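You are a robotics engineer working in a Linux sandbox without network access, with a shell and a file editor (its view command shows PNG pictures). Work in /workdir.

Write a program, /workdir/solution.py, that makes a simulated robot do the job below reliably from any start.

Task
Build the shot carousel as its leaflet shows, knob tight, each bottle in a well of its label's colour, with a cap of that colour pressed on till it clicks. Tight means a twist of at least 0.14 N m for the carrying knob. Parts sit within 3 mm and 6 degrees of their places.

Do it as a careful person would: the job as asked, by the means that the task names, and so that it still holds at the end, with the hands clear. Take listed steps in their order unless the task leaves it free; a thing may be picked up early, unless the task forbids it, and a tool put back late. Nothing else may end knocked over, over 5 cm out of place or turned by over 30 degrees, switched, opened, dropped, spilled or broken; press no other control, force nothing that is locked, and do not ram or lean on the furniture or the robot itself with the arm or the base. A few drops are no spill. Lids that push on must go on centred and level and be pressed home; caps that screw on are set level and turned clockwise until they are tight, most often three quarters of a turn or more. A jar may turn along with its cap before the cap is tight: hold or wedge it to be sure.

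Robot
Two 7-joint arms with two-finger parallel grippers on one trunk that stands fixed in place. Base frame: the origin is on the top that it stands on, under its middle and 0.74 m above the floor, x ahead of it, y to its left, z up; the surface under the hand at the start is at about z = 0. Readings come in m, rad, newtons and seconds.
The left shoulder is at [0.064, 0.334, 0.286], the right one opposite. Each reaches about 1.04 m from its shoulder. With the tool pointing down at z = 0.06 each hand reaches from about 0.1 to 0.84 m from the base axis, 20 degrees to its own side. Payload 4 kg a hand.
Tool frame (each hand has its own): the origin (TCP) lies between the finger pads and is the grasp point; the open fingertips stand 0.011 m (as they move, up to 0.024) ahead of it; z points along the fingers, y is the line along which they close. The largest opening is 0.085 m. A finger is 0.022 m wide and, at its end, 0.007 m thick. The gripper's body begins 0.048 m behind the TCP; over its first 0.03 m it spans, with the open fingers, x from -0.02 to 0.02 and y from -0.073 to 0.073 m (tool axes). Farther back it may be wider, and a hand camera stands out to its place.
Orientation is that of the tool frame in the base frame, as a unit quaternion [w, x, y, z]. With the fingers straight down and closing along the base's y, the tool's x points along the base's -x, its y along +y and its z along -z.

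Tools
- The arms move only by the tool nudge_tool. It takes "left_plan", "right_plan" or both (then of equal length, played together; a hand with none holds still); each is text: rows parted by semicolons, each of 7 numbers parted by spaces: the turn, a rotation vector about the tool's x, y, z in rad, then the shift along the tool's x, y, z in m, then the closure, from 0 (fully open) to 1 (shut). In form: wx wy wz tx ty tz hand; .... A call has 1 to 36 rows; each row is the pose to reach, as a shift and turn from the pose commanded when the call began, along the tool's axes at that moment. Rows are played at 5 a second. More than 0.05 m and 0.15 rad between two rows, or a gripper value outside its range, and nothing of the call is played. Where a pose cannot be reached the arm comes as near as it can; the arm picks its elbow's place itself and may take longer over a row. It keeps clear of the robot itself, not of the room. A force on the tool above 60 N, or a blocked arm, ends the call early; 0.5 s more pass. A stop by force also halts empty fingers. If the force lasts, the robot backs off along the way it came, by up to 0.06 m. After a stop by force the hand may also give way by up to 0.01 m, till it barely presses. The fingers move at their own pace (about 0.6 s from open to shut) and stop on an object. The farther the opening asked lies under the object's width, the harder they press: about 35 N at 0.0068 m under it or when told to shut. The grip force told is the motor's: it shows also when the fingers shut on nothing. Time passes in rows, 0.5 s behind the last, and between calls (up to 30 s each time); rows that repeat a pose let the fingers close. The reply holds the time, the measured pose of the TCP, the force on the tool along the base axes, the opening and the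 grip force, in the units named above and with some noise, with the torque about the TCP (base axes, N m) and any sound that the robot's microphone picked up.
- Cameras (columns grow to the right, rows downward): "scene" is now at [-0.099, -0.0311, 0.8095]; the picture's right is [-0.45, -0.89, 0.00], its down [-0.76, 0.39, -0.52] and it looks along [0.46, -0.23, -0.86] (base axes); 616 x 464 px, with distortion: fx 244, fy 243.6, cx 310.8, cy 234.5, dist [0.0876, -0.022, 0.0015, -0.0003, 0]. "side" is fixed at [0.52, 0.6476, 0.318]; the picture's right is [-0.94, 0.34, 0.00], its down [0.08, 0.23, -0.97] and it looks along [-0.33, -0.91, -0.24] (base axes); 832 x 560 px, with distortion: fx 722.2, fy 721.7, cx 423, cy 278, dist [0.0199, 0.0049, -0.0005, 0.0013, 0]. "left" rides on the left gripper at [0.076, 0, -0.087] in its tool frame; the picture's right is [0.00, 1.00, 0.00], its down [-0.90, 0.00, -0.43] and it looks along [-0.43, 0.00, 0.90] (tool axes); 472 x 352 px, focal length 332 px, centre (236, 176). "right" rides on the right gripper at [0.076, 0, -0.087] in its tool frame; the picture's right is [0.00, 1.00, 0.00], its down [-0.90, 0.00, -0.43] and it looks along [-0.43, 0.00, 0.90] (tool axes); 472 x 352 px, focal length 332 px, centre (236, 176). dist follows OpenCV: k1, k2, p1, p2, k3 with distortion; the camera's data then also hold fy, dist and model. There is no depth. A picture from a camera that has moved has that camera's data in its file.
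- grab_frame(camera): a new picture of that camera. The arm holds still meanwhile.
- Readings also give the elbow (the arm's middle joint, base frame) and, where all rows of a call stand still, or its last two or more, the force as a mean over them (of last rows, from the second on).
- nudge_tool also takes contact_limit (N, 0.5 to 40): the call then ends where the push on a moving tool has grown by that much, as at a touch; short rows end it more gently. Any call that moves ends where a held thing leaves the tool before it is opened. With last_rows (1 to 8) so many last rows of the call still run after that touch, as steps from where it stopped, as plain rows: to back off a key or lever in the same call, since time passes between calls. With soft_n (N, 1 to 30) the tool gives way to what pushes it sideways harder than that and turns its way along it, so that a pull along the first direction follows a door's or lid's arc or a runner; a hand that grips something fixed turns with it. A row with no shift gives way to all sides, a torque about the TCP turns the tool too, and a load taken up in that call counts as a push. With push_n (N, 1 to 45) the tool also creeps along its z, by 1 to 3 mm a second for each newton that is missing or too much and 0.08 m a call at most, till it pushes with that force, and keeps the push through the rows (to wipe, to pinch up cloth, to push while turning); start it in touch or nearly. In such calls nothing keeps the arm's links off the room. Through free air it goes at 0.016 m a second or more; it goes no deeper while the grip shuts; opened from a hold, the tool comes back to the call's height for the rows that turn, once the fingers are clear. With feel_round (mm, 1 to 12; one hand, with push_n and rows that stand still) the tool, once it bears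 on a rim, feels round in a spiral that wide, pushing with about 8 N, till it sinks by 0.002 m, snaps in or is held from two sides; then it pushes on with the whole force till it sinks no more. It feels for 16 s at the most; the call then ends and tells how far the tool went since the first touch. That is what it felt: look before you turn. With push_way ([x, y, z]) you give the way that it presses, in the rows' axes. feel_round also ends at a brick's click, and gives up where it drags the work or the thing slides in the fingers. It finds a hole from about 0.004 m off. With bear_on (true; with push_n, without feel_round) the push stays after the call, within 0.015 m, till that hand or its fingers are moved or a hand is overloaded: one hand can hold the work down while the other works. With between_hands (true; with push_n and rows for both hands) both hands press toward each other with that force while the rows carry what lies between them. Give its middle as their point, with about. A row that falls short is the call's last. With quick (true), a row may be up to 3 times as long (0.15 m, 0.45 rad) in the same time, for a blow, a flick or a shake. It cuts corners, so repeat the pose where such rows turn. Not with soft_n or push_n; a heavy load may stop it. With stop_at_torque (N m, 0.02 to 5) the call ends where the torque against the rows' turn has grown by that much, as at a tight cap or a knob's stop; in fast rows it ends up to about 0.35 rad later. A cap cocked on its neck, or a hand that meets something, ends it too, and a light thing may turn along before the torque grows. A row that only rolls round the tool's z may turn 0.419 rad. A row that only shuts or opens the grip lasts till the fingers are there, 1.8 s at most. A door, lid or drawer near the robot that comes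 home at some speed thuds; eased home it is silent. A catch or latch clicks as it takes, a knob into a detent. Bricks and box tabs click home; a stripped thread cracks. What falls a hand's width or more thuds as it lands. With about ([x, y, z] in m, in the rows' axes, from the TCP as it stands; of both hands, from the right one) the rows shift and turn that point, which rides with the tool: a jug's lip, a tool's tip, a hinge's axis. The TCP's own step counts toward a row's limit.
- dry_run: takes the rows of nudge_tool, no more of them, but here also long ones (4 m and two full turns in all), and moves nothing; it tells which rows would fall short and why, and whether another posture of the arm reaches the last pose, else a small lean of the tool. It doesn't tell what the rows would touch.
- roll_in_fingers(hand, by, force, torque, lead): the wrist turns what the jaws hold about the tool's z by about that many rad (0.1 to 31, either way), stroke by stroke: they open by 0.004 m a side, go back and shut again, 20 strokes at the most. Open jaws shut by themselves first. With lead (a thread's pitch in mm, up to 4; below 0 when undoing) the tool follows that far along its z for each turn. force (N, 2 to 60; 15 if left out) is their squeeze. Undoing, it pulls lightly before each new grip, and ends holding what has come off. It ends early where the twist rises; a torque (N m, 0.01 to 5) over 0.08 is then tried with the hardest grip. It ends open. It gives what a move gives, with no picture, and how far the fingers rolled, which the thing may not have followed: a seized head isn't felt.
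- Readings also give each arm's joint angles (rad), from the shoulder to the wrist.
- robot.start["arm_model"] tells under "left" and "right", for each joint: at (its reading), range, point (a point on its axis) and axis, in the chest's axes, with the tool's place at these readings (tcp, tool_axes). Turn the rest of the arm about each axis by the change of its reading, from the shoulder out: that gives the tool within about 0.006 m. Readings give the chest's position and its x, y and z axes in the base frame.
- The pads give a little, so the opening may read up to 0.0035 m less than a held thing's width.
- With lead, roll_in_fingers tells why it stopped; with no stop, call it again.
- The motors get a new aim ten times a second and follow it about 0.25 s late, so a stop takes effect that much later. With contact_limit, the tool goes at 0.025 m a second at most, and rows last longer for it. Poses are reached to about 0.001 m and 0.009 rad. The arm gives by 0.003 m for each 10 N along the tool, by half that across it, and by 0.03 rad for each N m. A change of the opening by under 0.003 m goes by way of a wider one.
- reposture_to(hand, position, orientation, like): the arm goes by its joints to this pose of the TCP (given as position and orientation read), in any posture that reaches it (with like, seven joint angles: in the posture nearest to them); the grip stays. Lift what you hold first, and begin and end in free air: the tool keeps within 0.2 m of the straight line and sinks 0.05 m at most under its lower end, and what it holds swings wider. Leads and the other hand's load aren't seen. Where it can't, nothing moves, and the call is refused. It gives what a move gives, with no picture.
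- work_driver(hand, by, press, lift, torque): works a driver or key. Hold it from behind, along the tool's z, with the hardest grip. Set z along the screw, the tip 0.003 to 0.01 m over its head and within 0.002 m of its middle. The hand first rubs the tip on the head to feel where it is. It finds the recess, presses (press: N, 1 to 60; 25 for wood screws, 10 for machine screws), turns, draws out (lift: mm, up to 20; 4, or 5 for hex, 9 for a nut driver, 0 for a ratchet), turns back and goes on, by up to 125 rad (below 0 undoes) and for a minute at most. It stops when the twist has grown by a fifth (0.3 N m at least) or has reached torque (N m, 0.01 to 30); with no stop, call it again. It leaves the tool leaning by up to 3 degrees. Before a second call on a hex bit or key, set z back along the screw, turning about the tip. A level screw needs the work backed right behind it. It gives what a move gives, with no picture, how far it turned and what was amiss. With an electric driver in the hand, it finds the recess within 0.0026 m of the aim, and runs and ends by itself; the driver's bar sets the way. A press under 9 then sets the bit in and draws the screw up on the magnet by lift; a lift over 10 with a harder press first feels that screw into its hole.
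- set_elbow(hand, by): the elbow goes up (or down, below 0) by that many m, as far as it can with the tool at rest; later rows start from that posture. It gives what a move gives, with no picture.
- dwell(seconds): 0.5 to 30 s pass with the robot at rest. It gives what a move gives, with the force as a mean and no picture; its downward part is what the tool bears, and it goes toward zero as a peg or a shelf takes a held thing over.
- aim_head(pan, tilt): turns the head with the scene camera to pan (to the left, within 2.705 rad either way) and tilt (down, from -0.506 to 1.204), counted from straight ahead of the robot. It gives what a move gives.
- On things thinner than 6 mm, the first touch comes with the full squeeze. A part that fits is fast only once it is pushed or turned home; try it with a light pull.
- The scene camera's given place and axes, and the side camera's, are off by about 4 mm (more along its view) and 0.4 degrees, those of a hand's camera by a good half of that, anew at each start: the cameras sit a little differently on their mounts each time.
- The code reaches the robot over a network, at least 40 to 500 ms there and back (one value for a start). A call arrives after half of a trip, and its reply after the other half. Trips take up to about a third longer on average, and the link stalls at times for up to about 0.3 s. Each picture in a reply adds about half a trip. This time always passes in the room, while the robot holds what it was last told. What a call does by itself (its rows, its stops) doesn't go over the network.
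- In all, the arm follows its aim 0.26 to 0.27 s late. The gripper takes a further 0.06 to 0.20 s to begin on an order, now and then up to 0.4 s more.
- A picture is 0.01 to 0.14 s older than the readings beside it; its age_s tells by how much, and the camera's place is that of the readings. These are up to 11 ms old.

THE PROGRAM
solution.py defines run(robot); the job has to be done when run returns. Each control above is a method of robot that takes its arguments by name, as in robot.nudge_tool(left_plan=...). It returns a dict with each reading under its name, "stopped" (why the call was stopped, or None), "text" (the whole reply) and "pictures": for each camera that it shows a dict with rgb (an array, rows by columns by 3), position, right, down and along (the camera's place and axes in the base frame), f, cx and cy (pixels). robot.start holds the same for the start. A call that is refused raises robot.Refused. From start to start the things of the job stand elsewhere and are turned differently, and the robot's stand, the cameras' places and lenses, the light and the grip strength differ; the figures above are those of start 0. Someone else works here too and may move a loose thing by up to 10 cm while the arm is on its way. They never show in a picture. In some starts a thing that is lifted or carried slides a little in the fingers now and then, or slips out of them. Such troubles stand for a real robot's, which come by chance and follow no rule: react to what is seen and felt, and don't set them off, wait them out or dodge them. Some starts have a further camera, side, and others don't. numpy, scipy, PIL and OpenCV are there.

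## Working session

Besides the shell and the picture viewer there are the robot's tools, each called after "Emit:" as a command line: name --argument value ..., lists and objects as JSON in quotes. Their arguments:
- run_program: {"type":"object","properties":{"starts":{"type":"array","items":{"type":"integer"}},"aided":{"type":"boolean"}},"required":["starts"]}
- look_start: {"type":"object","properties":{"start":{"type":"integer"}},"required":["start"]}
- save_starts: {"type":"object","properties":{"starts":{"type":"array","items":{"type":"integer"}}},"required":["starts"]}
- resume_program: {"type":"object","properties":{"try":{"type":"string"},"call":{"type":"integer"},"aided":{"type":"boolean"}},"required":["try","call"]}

Start 0 reads:
t: 0.0
left_position: [0.376, -0.0176, 0.2576]
left_orientation: [0.0, 0.0, 1.0, 0.0]
left_force: [0.1, 0.2, 0.3]
left_wrist_torque: [0.01, 0.02, -0.01]
left_width: 0.0852
left_finger_force: 0.1
left_joint angles: [0.747, 0.428, -0.126, 1.478, 0.054, 1.239, 2.264]
left_elbow: [0.1949, 0.2153, 0.6701]
right_position: [0.427, -0.4927, 0.3226]
right_orientation: [0.0, 0.0, 1.0, 0.0]
right_force: [0.4, 0.0, 0.3]
right_wrist_torque: [0.01, 0.01, 0.01]
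right_width: 0.0853
right_finger_force: 0.1
right_joint angles: [0.201, 0.267, 0.82, 1.573, -0.197, 1.388, -2.505]
right_elbow: [0.1735, -0.315, 0.6917]
chest position: [-0.0, 0.0001, 0.2859]
chest axes: [[1.0, 0.0, 0.0], [0.0, 1.0, 0.0], [0.0, 0.0, 1.0]]
head pan, tilt: [-0.471, 1.03]
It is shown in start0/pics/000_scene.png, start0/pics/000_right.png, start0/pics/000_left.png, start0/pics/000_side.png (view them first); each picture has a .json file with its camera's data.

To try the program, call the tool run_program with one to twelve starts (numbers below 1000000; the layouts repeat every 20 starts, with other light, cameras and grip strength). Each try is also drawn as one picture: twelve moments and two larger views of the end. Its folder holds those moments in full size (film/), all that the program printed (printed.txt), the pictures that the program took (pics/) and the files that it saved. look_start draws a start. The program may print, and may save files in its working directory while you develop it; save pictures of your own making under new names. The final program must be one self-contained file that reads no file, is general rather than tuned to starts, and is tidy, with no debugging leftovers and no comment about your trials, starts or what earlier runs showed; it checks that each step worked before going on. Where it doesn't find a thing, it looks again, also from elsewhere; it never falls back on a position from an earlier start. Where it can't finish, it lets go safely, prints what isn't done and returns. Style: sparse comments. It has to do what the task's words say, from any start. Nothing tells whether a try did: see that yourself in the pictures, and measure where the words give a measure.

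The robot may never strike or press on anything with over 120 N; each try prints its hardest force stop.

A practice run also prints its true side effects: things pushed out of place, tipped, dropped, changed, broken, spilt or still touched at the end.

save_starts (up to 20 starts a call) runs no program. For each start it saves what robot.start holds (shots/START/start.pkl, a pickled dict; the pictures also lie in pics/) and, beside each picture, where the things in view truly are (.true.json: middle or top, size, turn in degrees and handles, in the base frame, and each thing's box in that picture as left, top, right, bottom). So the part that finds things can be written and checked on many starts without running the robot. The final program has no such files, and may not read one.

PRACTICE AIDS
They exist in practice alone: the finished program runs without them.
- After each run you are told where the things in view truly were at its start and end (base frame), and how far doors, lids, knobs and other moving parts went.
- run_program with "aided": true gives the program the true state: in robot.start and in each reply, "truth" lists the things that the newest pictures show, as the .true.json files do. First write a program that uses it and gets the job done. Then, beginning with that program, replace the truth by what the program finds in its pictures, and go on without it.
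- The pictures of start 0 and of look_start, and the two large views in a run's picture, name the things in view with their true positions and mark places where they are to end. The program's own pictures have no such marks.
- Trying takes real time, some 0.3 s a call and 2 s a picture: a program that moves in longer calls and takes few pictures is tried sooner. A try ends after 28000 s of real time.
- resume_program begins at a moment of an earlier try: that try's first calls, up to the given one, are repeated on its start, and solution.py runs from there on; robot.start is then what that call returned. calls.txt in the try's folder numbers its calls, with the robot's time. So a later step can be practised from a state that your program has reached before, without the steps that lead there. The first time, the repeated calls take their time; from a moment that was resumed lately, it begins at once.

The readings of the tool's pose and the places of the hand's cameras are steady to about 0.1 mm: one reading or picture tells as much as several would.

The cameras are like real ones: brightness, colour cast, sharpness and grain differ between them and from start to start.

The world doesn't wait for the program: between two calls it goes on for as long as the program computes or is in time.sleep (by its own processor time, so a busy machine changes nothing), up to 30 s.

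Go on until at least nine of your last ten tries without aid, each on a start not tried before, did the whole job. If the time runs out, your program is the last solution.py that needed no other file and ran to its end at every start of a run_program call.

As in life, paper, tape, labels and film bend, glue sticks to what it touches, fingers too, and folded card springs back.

```bash
cd /workdir; ls -laR . | head -50; cat start0/pics/*.json; nproc; free -g; python3 -c "import cv2, numpy, scipy; print(cv2.__version__, numpy.__version__, scipy.__version__)"
```

```text
.:
total 16
drwxr-xr-x  4 agent agent 4096 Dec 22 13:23 .
drwxr-xr-x 22 root  root  4096 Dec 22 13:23 ..
drwxr-xr-x  2 agent agent 4096 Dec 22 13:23 pics
drwxr-xr-x  3 agent agent 4096 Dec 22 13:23 start0

./pics:
total 8
drwxr-xr-x 2 agent agent 4096 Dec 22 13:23 .
drwxr-xr-x 4 agent agent 4096 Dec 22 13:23 ..

./start0:
total 12
drwxr-xr-x 3 agent agent 4096 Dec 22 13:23 .
drwxr-xr-x 4 agent agent 4096 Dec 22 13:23 ..
drwxr-xr-x 2 agent agent 4096 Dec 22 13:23 pics

./start0/pics:
total 1424
drwxr-xr-x 2 agent agent   4096 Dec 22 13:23 .
drwxr-xr-x 3 agent agent   4096 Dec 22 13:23 ..
-rw-r--r-- 1 agent agent    192 Jan  1  1970 000_left.json
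-rw-r--r-- 1 agent agent 236723 Jan  1  1970 000_left.png
-rw-r--r-- 1 agent agent    196 Jan  1  1970 000_right.json
-rw-r--r-- 1 agent agent 198217 Jan  1  1970 000_right.png
-rw-r--r-- 1 agent agent    276 Jan  1  1970 000_scene.json
-rw-r--r-- 1 agent agent 393051 Jan  1  1970 000_scene.png
-rw-r--r-- 1 agent agent    270 Jan  1  1970 000_side.json
-rw-r--r-- 1 agent agent 601432 Jan  1  1970 000_side.png
{"position": [0.3, -0.0177, 0.3433], "right": [-0.0005, 1.0, -0.0003], "down": [0.9021, 0.0006, 0.4314], "along": [0.4314, -0.0, -0.9021], "f": 332.5, "cx": 236.0, "cy": 176.0, "age_s": 0.113}{"position": [0.3522, -0.4928, 0.409], "right": [-0.0007, 1.0, -0.0001], "down": [0.9022, 0.0007, 0.4314], "along": [0.4314, 0.0002, -0.9022], "f": 332.5, "cx": 236.0, "cy": 176.0, "age_s": 0.115}{"position": [-0.099, -0.0311, 0.8095], "right": [-0.4539, -0.891, 0.0], "down": [-0.7635, 0.3889, -0.5156], "along": [0.4594, -0.234, -0.8568], "f": 244.0, "cx": 310.8, "cy": 234.5, "fy": 243.6, "dist": [0.0876, -0.022, 0.0015, -0.0003, 0], "model": "radial", "age_s": 0.136}{"position": [0.52, 0.6476, 0.318], "right": [-0.9405, 0.3399, 0.0], "down": [0.0815, 0.2254, -0.9708], "along": [-0.33, -0.913, -0.2397], "f": 722.2, "cx": 423.0, "cy": 278.0, "fy": 721.7, "dist": [0.0199, 0.0049, -0.0005, 0.0013, 0], "model": "radial", "age_s": 0.131}2
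               total        used        free      shared  buff/cache   available
Mem:               3           0           3           0           0           3
Swap:              0           0           0
4.12.0 2.3.5 1.16.1
```

View /workdir/start0/pics/000_scene.png

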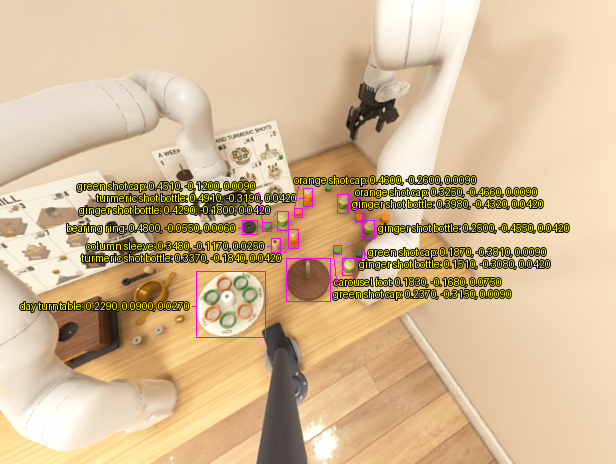

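View /workdir/start0/pics/000_right.png

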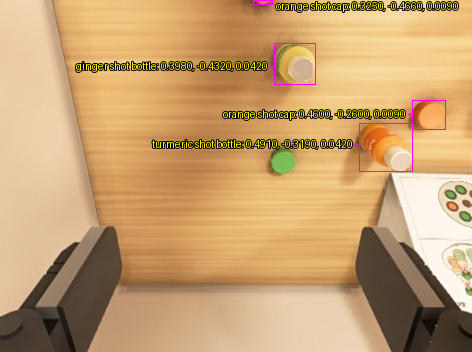

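View /workdir/start0/pics/000_left.png

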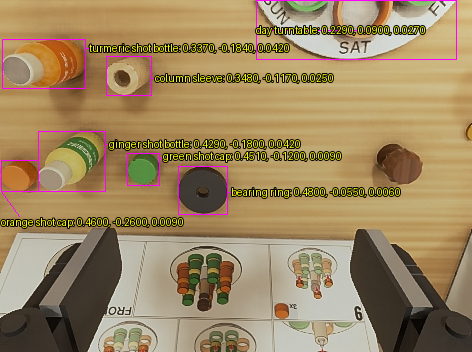

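View /workdir/start0/pics/000_side.png

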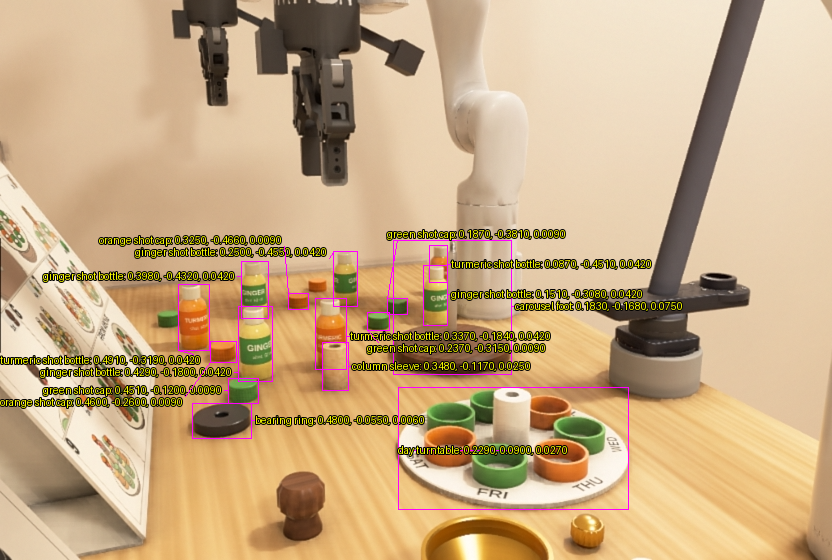

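Emit:
save_starts --starts '[0,1,2,3,4,5,6,7,8,9,10,11,12,13,14,15,16,17,18,19]'

```text
shots/0: start.pkl, pics/000_scene.true.json, pics/000_right.true.json, pics/000_left.true.json, pics/000_side.true.json
shots/1: start.pkl, pics/000_scene.true.json, pics/000_right.true.json, pics/000_left.true.json, pics/000_side.true.json
shots/2: start.pkl, pics/000_scene.true.json, pics/000_right.true.json, pics/000_left.true.json, pics/000_side.true.json
shots/3: start.pkl, pics/000_scene.true.json, pics/000_right.true.json, pics/000_left.true.json, pics/000_side.true.json
shots/4: start.pkl, pics/000_scene.true.json, pics/000_right.true.json, pics/000_left.true.json, pics/000_side.true.json
shots/5: start.pkl, pics/000_scene.true.json, pics/000_right.true.json, pics/000_left.true.json, pics/000_side.true.json
shots/6: start.pkl, pics/000_scene.true.json, pics/000_right.true.json, pics/000_left.true.json, pics/000_side.true.json
shots/7: start.pkl, pics/000_scene.true.json, pics/000_right.true.json, pics/000_left.true.json, pics/000_side.true.json
shots/8: start.pkl, pics/000_scene.true.json, pics/000_right.true.json, pics/000_left.true.json, pics/000_side.true.json
shots/9: start.pkl, pics/000_scene.true.json, pics/000_right.true.json, pics/000_left.true.json, pics/000_side.true.json
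shots/10: start.pkl, pics/000_scene.true.json, pics/000_right.true.json, pics/000_left.true.json, pics/000_side.true.json
shots/11: start.pkl, pics/000_scene.true.json, pics/000_right.true.json, pics/000_left.true.json, pics/000_side.true.json
shots/12: start.pkl, pics/000_scene.true.json, pics/000_right.true.json, pics/000_left.true.json, pics/000_side.true.json
shots/13: start.pkl, pics/000_scene.true.json, pics/000_right.true.json, pics/000_left.true.json, pics/000_side.true.json
shots/14: start.pkl, pics/000_scene.true.json, pics/000_right.true.json, pics/000_left.true.json, pics/000_side.true.json
shots/15: start.pkl, pics/000_scene.true.json, pics/000_right.true.json, pics/000_left.true.json, pics/000_side.true.json
shots/16: start.pkl, pics/000_scene.true.json, pics/000_right.true.json, pics/000_left.true.json, pics/000_side.true.json
shots/17: start.pkl, pics/000_scene.true.json, pics/000_right.true.json, pics/000_left.true.json, pics/000_side.true.json
shots/18: start.pkl, pics/000_scene.true.json, pics/000_right.true.json, pics/000_left.true.json, pics/000_side.true.json
shots/19: start.pkl, pics/000_scene.true.json, pics/000_right.true.json, pics/000_left.true.json, pics/000_side.true.json
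```

Emit:
look_start --start 1

```text
t: 0.0
left_position: [0.3639, 0.0948, 0.3486]
left_orientation: [0.001, 0.0, 1.0, 0.0]
left_force: [0.3, -0.5, 0.5]
left_wrist_torque: [-0.01, 0.0, 0.0]
left_width: 0.0853
left_finger_force: 0.0
left_joint angles: [0.387, 0.192, -0.333, 1.524, 0.063, 1.436, 2.419]
left_elbow: [0.1361, 0.3091, 0.6969]
right_position: [0.4317, -0.3305, 0.27]
right_orientation: [0.001, -0.001, 1.0, 0.0]
right_force: [0.3, 0.0, 0.3]
right_wrist_torque: [0.05, 0.0, -0.01]
right_width: 0.085
right_finger_force: 0.1
right_joint angles: [-2.229, -0.799, -1.36, 1.744, -0.778, 1.599, -2.211]
right_elbow: [0.2393, -0.0796, 0.574]
chest position: [0.0003, -0.0001, 0.2859]
chest axes: [[1.0, 0.0004, 0.0], [-0.0004, 1.0, 0.0], [0.0, 0.0, 1.0]]
head pan, tilt: [0.154, 1.119]
pictures: runs/002_start1/pics/000_scene.png, runs/002_start1/pics/000_right.png, runs/002_start1/pics/000_left.png, runs/002_start1/pics/000_side.png
```

```bash
cd /workdir; ls -R shots/0 runs; for f in shots/0/pics/*.true.json; do echo $f; cat $f; echo; done; python3 -c "
import pickle
d=pickle.load(open('shots/0/start.pkl','rb'))
for k,v in d.items():
    if k=='pictures':
        for c,p in v.items(): print(c,{a:(b if a!='rgb' else b.shape) for a,b in p.items()})
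    else: print(k,repr(v))
"
```

```text
runs:
002_start1

runs/002_start1:
pics

runs/002_start1/pics:
000_left.json
000_left.png
000_right.json
000_right.png
000_scene.json
000_scene.png
000_side.json
000_side.png

shots/0:
pics
start.pkl

shots/0/pics:
000_left.json
000_left.png
000_left.true.json
000_right.json
000_right.png
000_right.true.json
000_scene.json
000_scene.png
000_scene.true.json
000_side.json
000_side.png
000_side.true.json
shots/0/pics/000_left.true.json
{"time_s": 0.0, "things": [{"name": "carousel foot", "centre": [0.183, -0.168, 0.075], "size": [0.15, 0.15, 0.15], "yaw": -153.0, "tilt": 0, "foot_top_z": [0.0, 0.15]}, {"name": "bearing ring", "centre": [0.48, -0.055, 0.006], "size": [0.056, 0.056, 0.012], "yaw": -89.0, "tilt": 0, "foot_top_z": [0.0, 0.012], "box": [178, 166, 227, 214]}, {"name": "day turntable", "centre": [0.229, 0.09, 0.027], "size": [0.212, 0.212, 0.054], "yaw": -10.0, "tilt": 0, "foot_top_z": [0.0, 0.054], "box": [256, 0, 456, 59]}, {"name": "ginger shot bottle", "centre": [0.398, -0.432, 0.042], "size": [0.036, 0.035, 0.084], "yaw": -9.0, "tilt": 0, "foot_top_z": [0.0, 0.084]}, {"name": "turmeric shot bottle", "centre": [0.337, -0.184, 0.042], "size": [0.036, 0.035, 0.084], "yaw": 149.0, "tilt": 0, "foot_top_z": [0.0, 0.084], "box": [2, 39, 85, 88]}, {"name": "ginger shot bottle", "centre": [0.25, -0.455, 0.042], "size": [0.036, 0.035, 0.084], "yaw": -113.0, "tilt": 0, "foot_top_z": [0.0, 0.084]}, {"name": "turmeric shot bottle", "centre": [0.087, -0.451, 0.042], "size": [0.036, 0.035, 0.084], "yaw": -149.0, "tilt": 0, "foot_top_z": [0.0, 0.084]}, {"name": "ginger shot bottle", "centre": [0.429, -0.18, 0.042], "size": [0.036, 0.035, 0.084], "yaw": 27.0, "tilt": 0, "foot_top_z": [0.0, 0.084], "box": [38, 131, 105, 191]}, {"name":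 "turmeric shot bottle", "centre": [0.491, -0.319, 0.042], "size": [0.036, 0.035, 0.084], "yaw": -154.0, "tilt": 0, "foot_top_z": [0.0, 0.084]}, {"name": "ginger shot bottle", "centre": [0.151, -0.308, 0.042], "size": [0.036, 0.035, 0.084], "yaw": -160.0, "tilt": 0, "foot_top_z": [0.0, 0.084]}, {"name": "column sleeve", "centre": [0.348, -0.117, 0.025], "size": [0.028, 0.027, 0.049], "yaw": -57.0, "tilt": 0, "foot_top_z": [0.0, 0.049], "box": [106, 56, 151, 95]}, {"name": "green shot cap", "centre": [0.451, -0.12, 0.009], "size": [0.031, 0.031, 0.018], "yaw": -96.0, "tilt": 0, "foot_top_z": [0.0, 0.018], "box": [127, 153, 159, 185]}, {"name": "orange shot cap", "centre": [0.46, -0.26, 0.009], "size": [0.031, 0.031, 0.018], "yaw": -10.0, "tilt": 0, "foot_top_z": [0.0, 0.018], "box": [1, 160, 38, 191]}, {"name": "green shot cap", "centre": [0.237, -0.315, 0.009], "size": [0.031, 0.031, 0.018], "yaw": -148.0, "tilt": 0, "foot_top_z": [0.0, 0.018]}, {"name": "orange shot cap", "centre": [0.325, -0.466, 0.009], "size": [0.031, 0.031, 0.018], "yaw": -107.0, "tilt": 0, "foot_top_z": [0.0, 0.018]}, {"name": "green shot cap", "centre": [0.187, -0.381, 0.009], "size": [0.031, 0.031, 0.018], "yaw": -34.0, "tilt": 0, "foot_top_z": [0.0, 0.018]}]}
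shots/0/pics/000_right.true.json
{"time_s": 0.0, "things": [{"name": "carousel foot", "centre": [0.183, -0.168, 0.075], "size": [0.15, 0.15, 0.15], "yaw": -153.0, "tilt": 0, "foot_top_z": [0.0, 0.15]}, {"name": "bearing ring", "centre": [0.48, -0.055, 0.006], "size": [0.056, 0.056, 0.012], "yaw": -89.0, "tilt": 0, "foot_top_z": [0.0, 0.012]}, {"name": "day turntable", "centre": [0.229, 0.09, 0.027], "size": [0.212, 0.212, 0.054], "yaw": -10.0, "tilt": 0, "foot_top_z": [0.0, 0.054]}, {"name": "ginger shot bottle", "centre": [0.398, -0.432, 0.042], "size": [0.036, 0.035, 0.084], "yaw": -9.0, "tilt": 0, "foot_top_z": [0.0, 0.084], "box": [274, 43, 315, 84]}, {"name": "turmeric shot bottle", "centre": [0.337, -0.184, 0.042], "size": [0.036, 0.035, 0.084], "yaw": 149.0, "tilt": 0, "foot_top_z": [0.0, 0.084]}, {"name": "ginger shot bottle", "centre": [0.25, -0.455, 0.042], "size": [0.036, 0.035, 0.084], "yaw": -113.0, "tilt": 0, "foot_top_z": [0.0, 0.084]}, {"name": "turmeric shot bottle", "centre": [0.087, -0.451, 0.042], "size": [0.036, 0.035, 0.084], "yaw": -149.0, "tilt": 0, "foot_top_z": [0.0, 0.084]}, {"name": "ginger shot bottle", "centre": [0.429, -0.18, 0.042], "size": [0.036, 0.035, 0.084], "yaw": 27.0, "tilt": 0, "foot_top_z": [0.0, 0.084]}, {"name": "turmeric shot bottle", "centre": [0.491, -0.319, 0.042], "size": [0.036, 0.035, 0.084], "yaw": -154.0, "tilt": 0, "foot_top_z": [0.0, 0.084], "box": [359, 123, 412, 171]}, {"name": "ginger shot bottle", "centre": [0.151, -0.308, 0.042], "size": [0.036, 0.035, 0.084], "yaw": -160.0, "tilt": 0, "foot_top_z": [0.0, 0.084]}, {"name": "column sleeve", "centre": [0.348, -0.117, 0.025], "size": [0.028, 0.027, 0.049], "yaw": -57.0, "tilt": 0, "foot_top_z": [0.0, 0.049]}, {"name": "green shot cap", "centre": [0.451, -0.12, 0.009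], "size": [0.031, 0.031, 0.018], "yaw": -96.0, "tilt": 0, "foot_top_z": [0.0, 0.018]}, {"name": "orange shot cap", "centre": [0.46, -0.26, 0.009], "size": [0.031, 0.031, 0.018], "yaw": -10.0, "tilt": 0, "foot_top_z": [0.0, 0.018], "box": [412, 100, 445, 129]}, {"name": "green shot cap", "centre": [0.237, -0.315, 0.009], "size": [0.031, 0.031, 0.018], "yaw": -148.0, "tilt": 0, "foot_top_z": [0.0, 0.018]}, {"name": "orange shot cap", "centre": [0.325, -0.466, 0.009], "size": [0.031, 0.031, 0.018], "yaw": -107.0, "tilt": 0, "foot_top_z": [0.0, 0.018], "box": [253, 0, 272, 4]}, {"name": "green shot cap", "centre": [0.187, -0.381, 0.009], "size": [0.031, 0.031, 0.018], "yaw": -34.0, "tilt": 0, "foot_top_z": [0.0, 0.018]}]}
shots/0/pics/000_scene.true.json
{"time_s": 0.0, "things": [{"name": "carousel foot", "centre": [0.183, -0.168, 0.075], "size": [0.15, 0.15, 0.15], "yaw": -153.0, "tilt": 0, "foot_top_z": [0.0, 0.15], "box": [286, 258, 330, 301]}, {"name": "bearing ring", "centre": [0.48, -0.055, 0.006], "size": [0.056, 0.056, 0.012], "yaw": -89.0, "tilt": 0, "foot_top_z": [0.0, 0.012], "box": [242, 220, 257, 234]}, {"name": "day turntable", "centre": [0.229, 0.09, 0.027], "size": [0.212, 0.212, 0.054], "yaw": -10.0, "tilt": 0, "foot_top_z": [0.0, 0.054], "box": [196, 271, 265, 337]}, {"name": "ginger shot bottle", "centre": [0.398, -0.432, 0.042], "size": [0.036, 0.035, 0.084], "yaw": -9.0, "tilt": 0, "foot_top_z": [0.0, 0.084], "box": [337, 194, 348, 213]}, {"name": "turmeric shot bottle", "centre": [0.337, -0.184, 0.042], "size": [0.036, 0.035, 0.084], "yaw": 149.0, "tilt": 0, "foot_top_z": [0.0, 0.084], "box": [288, 229, 298, 248]}, {"name": "ginger shot bottle", "centre": [0.25, -0.455, 0.042], "size": [0.036, 0.035, 0.084], "yaw": -113.0, "tilt": 0, "foot_top_z": [0.0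, 0.084], "box": [362, 220, 374, 238]}, {"name": "turmeric shot bottle", "centre": [0.087, -0.451, 0.042], "size": [0.036, 0.035, 0.084], "yaw": -149.0, "tilt": 0, "foot_top_z": [0.0, 0.084]}, {"name": "ginger shot bottle", "centre": [0.429, -0.18, 0.042], "size": [0.036, 0.035, 0.084], "yaw": 27.0, "tilt": 0, "foot_top_z": [0.0, 0.084], "box": [277, 211, 288, 230]}, {"name": "turmeric shot bottle", "centre": [0.491, -0.319, 0.042], "size": [0.036, 0.035, 0.084], "yaw": -154.0, "tilt": 0, "foot_top_z": [0.0, 0.084], "box": [303, 188, 312, 206]}, {"name": "ginger shot bottle", "centre": [0.151, -0.308, 0.042], "size": [0.036, 0.035, 0.084], "yaw": -160.0, "tilt": 0, "foot_top_z": [0.0, 0.084], "box": [342, 258, 355, 275]}, {"name": "column sleeve", "centre": [0.348, -0.117, 0.025], "size": [0.028, 0.027, 0.049], "yaw": -57.0, "tilt": 0, "foot_top_z": [0.0, 0.049], "box": [271, 238, 280, 252]}, {"name": "green shot cap", "centre": [0.451, -0.12, 0.009], "size": [0.031, 0.031, 0.018], "yaw": -96.0, "tilt": 0, "foot_top_z": [0.0, 0.018], "box": [262, 222, 271, 231]}, {"name": "orange shot cap", "centre": [0.46, -0.26, 0.009], "size": [0.031, 0.031, 0.018], "yaw": -10.0, "tilt": 0, "foot_top_z": [0.0, 0.018], "box": [294, 208, 302, 217]}, {"name": "green shot cap", "centre": [0.237, -0.315, 0.009], "size": [0.031, 0.031, 0.018], "yaw": -148.0, "tilt": 0, "foot_top_z": [0.0, 0.018], "box": [333, 245, 341, 254]}, {"name": "orange shot cap", "centre": [0.325, -0.466, 0.009], "size": [0.031, 0.031, 0.018], "yaw": -107.0, "tilt": 0, "foot_top_z": [0.0, 0.018], "box": [355, 213, 362, 222]}, {"name": "green shot cap", "centre": [0.187, -0.381, 0.009], "size": [0.031, 0.031, 0.018], "yaw": -34.0, "tilt": 0, "foot_top_z": [0.0, 0.018], "box": [355, 249, 364, 258]}]}
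shots/0/pics/000_side.true.json
{"time_s": 0.0, "things": [{"name": "carousel foot", "centre": [0.183, -0.168, 0.075], "size": [0.15, 0.15, 0.15], "yaw": -153.0, "tilt": 0, "foot_top_z": [0.0, 0.15], "box": [393, 240, 511, 374]}, {"name": "bearing ring", "centre": [0.48, -0.055, 0.006], "size": [0.056, 0.056, 0.012], "yaw": -89.0, "tilt": 0, "foot_top_z": [0.0, 0.012], "box": [192, 403, 251, 438]}, {"name": "day turntable", "centre": [0.229, 0.09, 0.027], "size": [0.212, 0.212, 0.054], "yaw": -10.0, "tilt": 0, "foot_top_z": [0.0, 0.054], "box": [398, 387, 628, 509]}, {"name": "ginger shot bottle", "centre": [0.398, -0.432, 0.042], "size": [0.036, 0.035, 0.084], "yaw": -9.0, "tilt": 0, "foot_top_z": [0.0, 0.084], "box": [241, 261, 268, 318]}, {"name": "turmeric shot bottle", "centre": [0.337, -0.184, 0.042], "size": [0.036, 0.035, 0.084], "yaw": 149.0, "tilt": 0, "foot_top_z": [0.0, 0.084], "box": [315, 298, 346, 369]}, {"name": "ginger shot bottle", "centre": [0.25, -0.455, 0.042], "size": [0.036, 0.035, 0.084], "yaw": -113.0, "tilt": 0, "foot_top_z": [0.0, 0.084], "box": [333, 251, 357, 306]}, {"name": "turmeric shot bottle", "centre": [0.087, -0.451, 0.042], "size": [0.036, 0.035, 0.084], "yaw": -149.0, "tilt": 0, "foot_top_z": [0.0, 0.084], "box": [429, 245, 447, 282]}, {"name": "ginger shot bottle", "centre": [0.429, -0.18, 0.042], "size": [0.036, 0.035, 0.084], "yaw": 27.0, "tilt": 0, "foot_top_z": [0.0, 0.084], "box": [238, 306, 272, 381]}, {"name": "turmeric shot bottle", "centre": [0.491, -0.319, 0.042], "size": [0.036, 0.035, 0.084], "yaw": -154.0, "tilt": 0, "foot_top_z": [0.0, 0.084], "box": [178, 284, 209, 350]}, {"name": "ginger shot bottle", "centre": [0.151, -0.308, 0.042], "size": [0.036, 0.035, 0.084], "yaw": -160.0, "tilt": 0, "foot_top_z": [0.0, 0.084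], "box": [423, 265, 447, 325]}, {"name": "column sleeve", "centre": [0.348, -0.117, 0.025], "size": [0.028, 0.027, 0.049], "yaw": -57.0, "tilt": 0, "foot_top_z": [0.0, 0.049], "box": [322, 342, 348, 390]}, {"name": "green shot cap", "centre": [0.451, -0.12, 0.009], "size": [0.031, 0.031, 0.018], "yaw": -96.0, "tilt": 0, "foot_top_z": [0.0, 0.018], "box": [228, 378, 258, 403]}, {"name": "orange shot cap", "centre": [0.46, -0.26, 0.009], "size": [0.031, 0.031, 0.018], "yaw": -10.0, "tilt": 0, "foot_top_z": [0.0, 0.018], "box": [210, 341, 236, 362]}, {"name": "green shot cap", "centre": [0.237, -0.315, 0.009], "size": [0.031, 0.031, 0.018], "yaw": -148.0, "tilt": 0, "foot_top_z": [0.0, 0.018], "box": [367, 312, 389, 330]}, {"name": "orange shot cap", "centre": [0.325, -0.466, 0.009], "size": [0.031, 0.031, 0.018], "yaw": -107.0, "tilt": 0, "foot_top_z": [0.0, 0.018], "box": [288, 293, 308, 309]}, {"name": "green shot cap", "centre": [0.187, -0.381, 0.009], "size": [0.031, 0.031, 0.018], "yaw": -34.0, "tilt": 0, "foot_top_z": [0.0, 0.018], "box": [387, 298, 407, 314]}]}
stopped None
text 't: 0.0\nleft_position: [0.376, -0.0176, 0.2576]\nleft_orientation: [0.0, 0.0, 1.0, 0.0]\nleft_force: [0.1, 0.2, 0.3]\nleft_wrist_torque: [0.01, 0.02, -0.01]\nleft_width: 0.0852\nleft_finger_force: 0.1\nleft_joint angles: [0.747, 0.428, -0.126, 1.478, 0.054, 1.239, 2.264]\nleft_elbow: [0.1949, 0.2153, 0.6701]\nright_position: [0.427, -0.4927, 0.3226]\nright_orientation: [0.0, 0.0, 1.0, 0.0]\nright_force: [0.4, 0.0, 0.3]\nright_wrist_torque: [0.01, 0.01, 0.01]\nright_width: 0.0853\nright_finger_force: 0.1\nright_joint angles: [0.201, 0.267, 0.82, 1.573, -0.197, 1.388, -2.505]\nright_elbow: [0.1735, -0.315, 0.6917]\nchest position: [-0.0, 0.0001, 0.2859]\nchest axes: [[1.0, 0.0, 0.0], [0.0, 1.0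, 0.0], [0.0, 0.0, 1.0]]\nhead pan, tilt: [-0.471, 1.03]'
t 0.0
left_position [0.376, -0.0176, 0.2576]
left_orientation [0.0, 0.0, 1.0, 0.0]
left_force [0.1, 0.2, 0.3]
left_wrist_torque [0.01, 0.02, -0.01]
left_width 0.0852
left_finger_force 0.1
left_joint angles [0.747, 0.428, -0.126, 1.478, 0.054, 1.239, 2.264]
left_elbow [0.1949, 0.2153, 0.6701]
right_position [0.427, -0.4927, 0.3226]
right_orientation [0.0, 0.0, 1.0, 0.0]
right_force [0.4, 0.0, 0.3]
right_wrist_torque [0.01, 0.01, 0.01]
right_width 0.0853
right_finger_force 0.1
right_joint angles [0.201, 0.267, 0.82, 1.573, -0.197, 1.388, -2.505]
right_elbow [0.1735, -0.315, 0.6917]
chest position [-0.0, 0.0001, 0.2859]
chest axes [[1.0, 0.0, 0.0], [0.0, 1.0, 0.0], [0.0, 0.0, 1.0]]
head pan, tilt [-0.471, 1.03]
scene {'position': array([-0.099 , -0.0311,  0.8095]), 'right': array([-0.4539, -0.891 ,  0.    ]), 'down': array([-0.7635,  0.3889, -0.5156]), 'along': array([ 0.4594, -0.234 , -0.8568]), 'f': 244.0, 'cx': 310.8, 'cy': 234.5, 'fy': 243.6, 'dist': array([ 0.0876, -0.022 ,  0.0015, -0.0003,  0.    ]), 'model': 'radial', 'age_s': 0.136, 'rgb': (464, 616, 3)}
right {'position': array([ 0.3522, -0.4928,  0.409 ]), 'right': array([-7.e-04,  1.e+00, -1.e-04]), 'down': array([9.022e-01, 7.000e-04, 4.314e-01]), 'along': array([ 4.314e-01,  2.000e-04, -9.022e-01]), 'f': 332.5, 'cx': 236.0, 'cy': 176.0, 'age_s': 0.115, 'rgb': (352, 472, 3)}
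left {'position': array([ 0.3   , -0.0177,  0.3433]), 'right': array([-5.e-04,  1.e+00, -3.e-04]), 'down': array([9.021e-01, 6.000e-04, 4.314e-01]), 'along': array([ 0.4314, -0.    , -0.9021]), 'f': 332.5, 'cx': 236.0, 'cy': 176.0, 'age_s': 0.113, 'rgb': (352, 472, 3)}
side {'position': array([0.52  , 0.6476, 0.318 ]), 'right': array([-0.9405,  0.3399,  0.    ]), 'down': array([ 0.0815,  0.2254, -0.9708]), 'along': array([-0.33  , -0.913 , -0.2397]), 'f': 722.2, 'cx': 423.0, 'cy': 278.0, 'fy': 721.7, 'dist': array([ 0.0199,  0.0049, -0.0005,  0.0013,  0.    ]), 'model': 'radial', 'age_s': 0.131, 'rgb': (560, 832, 3)}
arm_model {'left': {'at': [0.74718, 0.42778, -0.12479, 1.47777, 0.05463, 1.23936, 2.26282], 'range': [[-3.05433, 3.05433], [-2.19911, 2.19911], [-3.05433, 3.05433], [0.03491, 2.53073], [-3.05433, 3.05433], [-2.04204, 2.04204], [-3.05433, 3.05433]], 'point': [[0.06, 0.33, -0.1283], [0.0637, 0.3339, 0.0], [0.132, 0.2793, 0.1915], [0.1912, 0.2159, 0.3832], [0.3121, 0.06, 0.3157], [0.3759, -0.0173, 0.2813], [0.3758, -0.0174, 0.1138]], 'axis': [[0.0, 0.0, -1.0], [0.6796, 0.7336, 0.0], [0.3043, -0.2819, 0.9099], [0.7574, 0.6509, -0.0516], [0.6035, -0.728, -0.3253], [0.7699, 0.6382, 0.0001], [0.0001, 0.0, -1.0]], 'slides': [False, False, False, False, False, False, False], 'tcp': [0.3758, -0.0174, -0.0282], 'tool_axes': [[-1.0, 0.0, -0.0001], [0.0, 1.0, 0.0], [0.0001, 0.0, -1.0]]}, 'right': {'at': [0.20141, 0.26756, 0.82048, 1.57237, -0.19792, 1.38771, -2.50402], 'range': [[-3.05433, 3.05433], [-2.19911, 2.19911], [-3.05433, 3.05433], [0.03491, 2.53073], [-3.05433, 3.05433], [-2.04204, 2.04204], [-3.05433, 3.05433]], 'point': [[0.06, -0.33, -0.1283], [0.0611, -0.3353, 0.0], [0.1168, -0.3304, 0.2029], [0.1749, -0.3141, 0.4046], [0.3431, -0.4309, 0.3655], [0.4269, -0.4928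, 0.3462], [0.4271, -0.4927, 0.1788]], 'axis': [[0.0, 0.0, 1.0], [-0.2, 0.9798, 0.0], [-0.259, -0.0529, -0.9644], [0.5549, 0.8092, -0.1934], [-0.7902, 0.5853, 0.1818], [0.5952, 0.8036, 0.0001], [-0.0003, 0.0001, 1.0]], 'slides': [False, False, False, False, False, False, False], 'tcp': [0.4271, -0.4927, 0.0367], 'tool_axes': [[-1.0, -0.0001, -0.0003], [-0.0001, 1.0, -0.0001], [0.0003, -0.0001, -1.0]]}}
```

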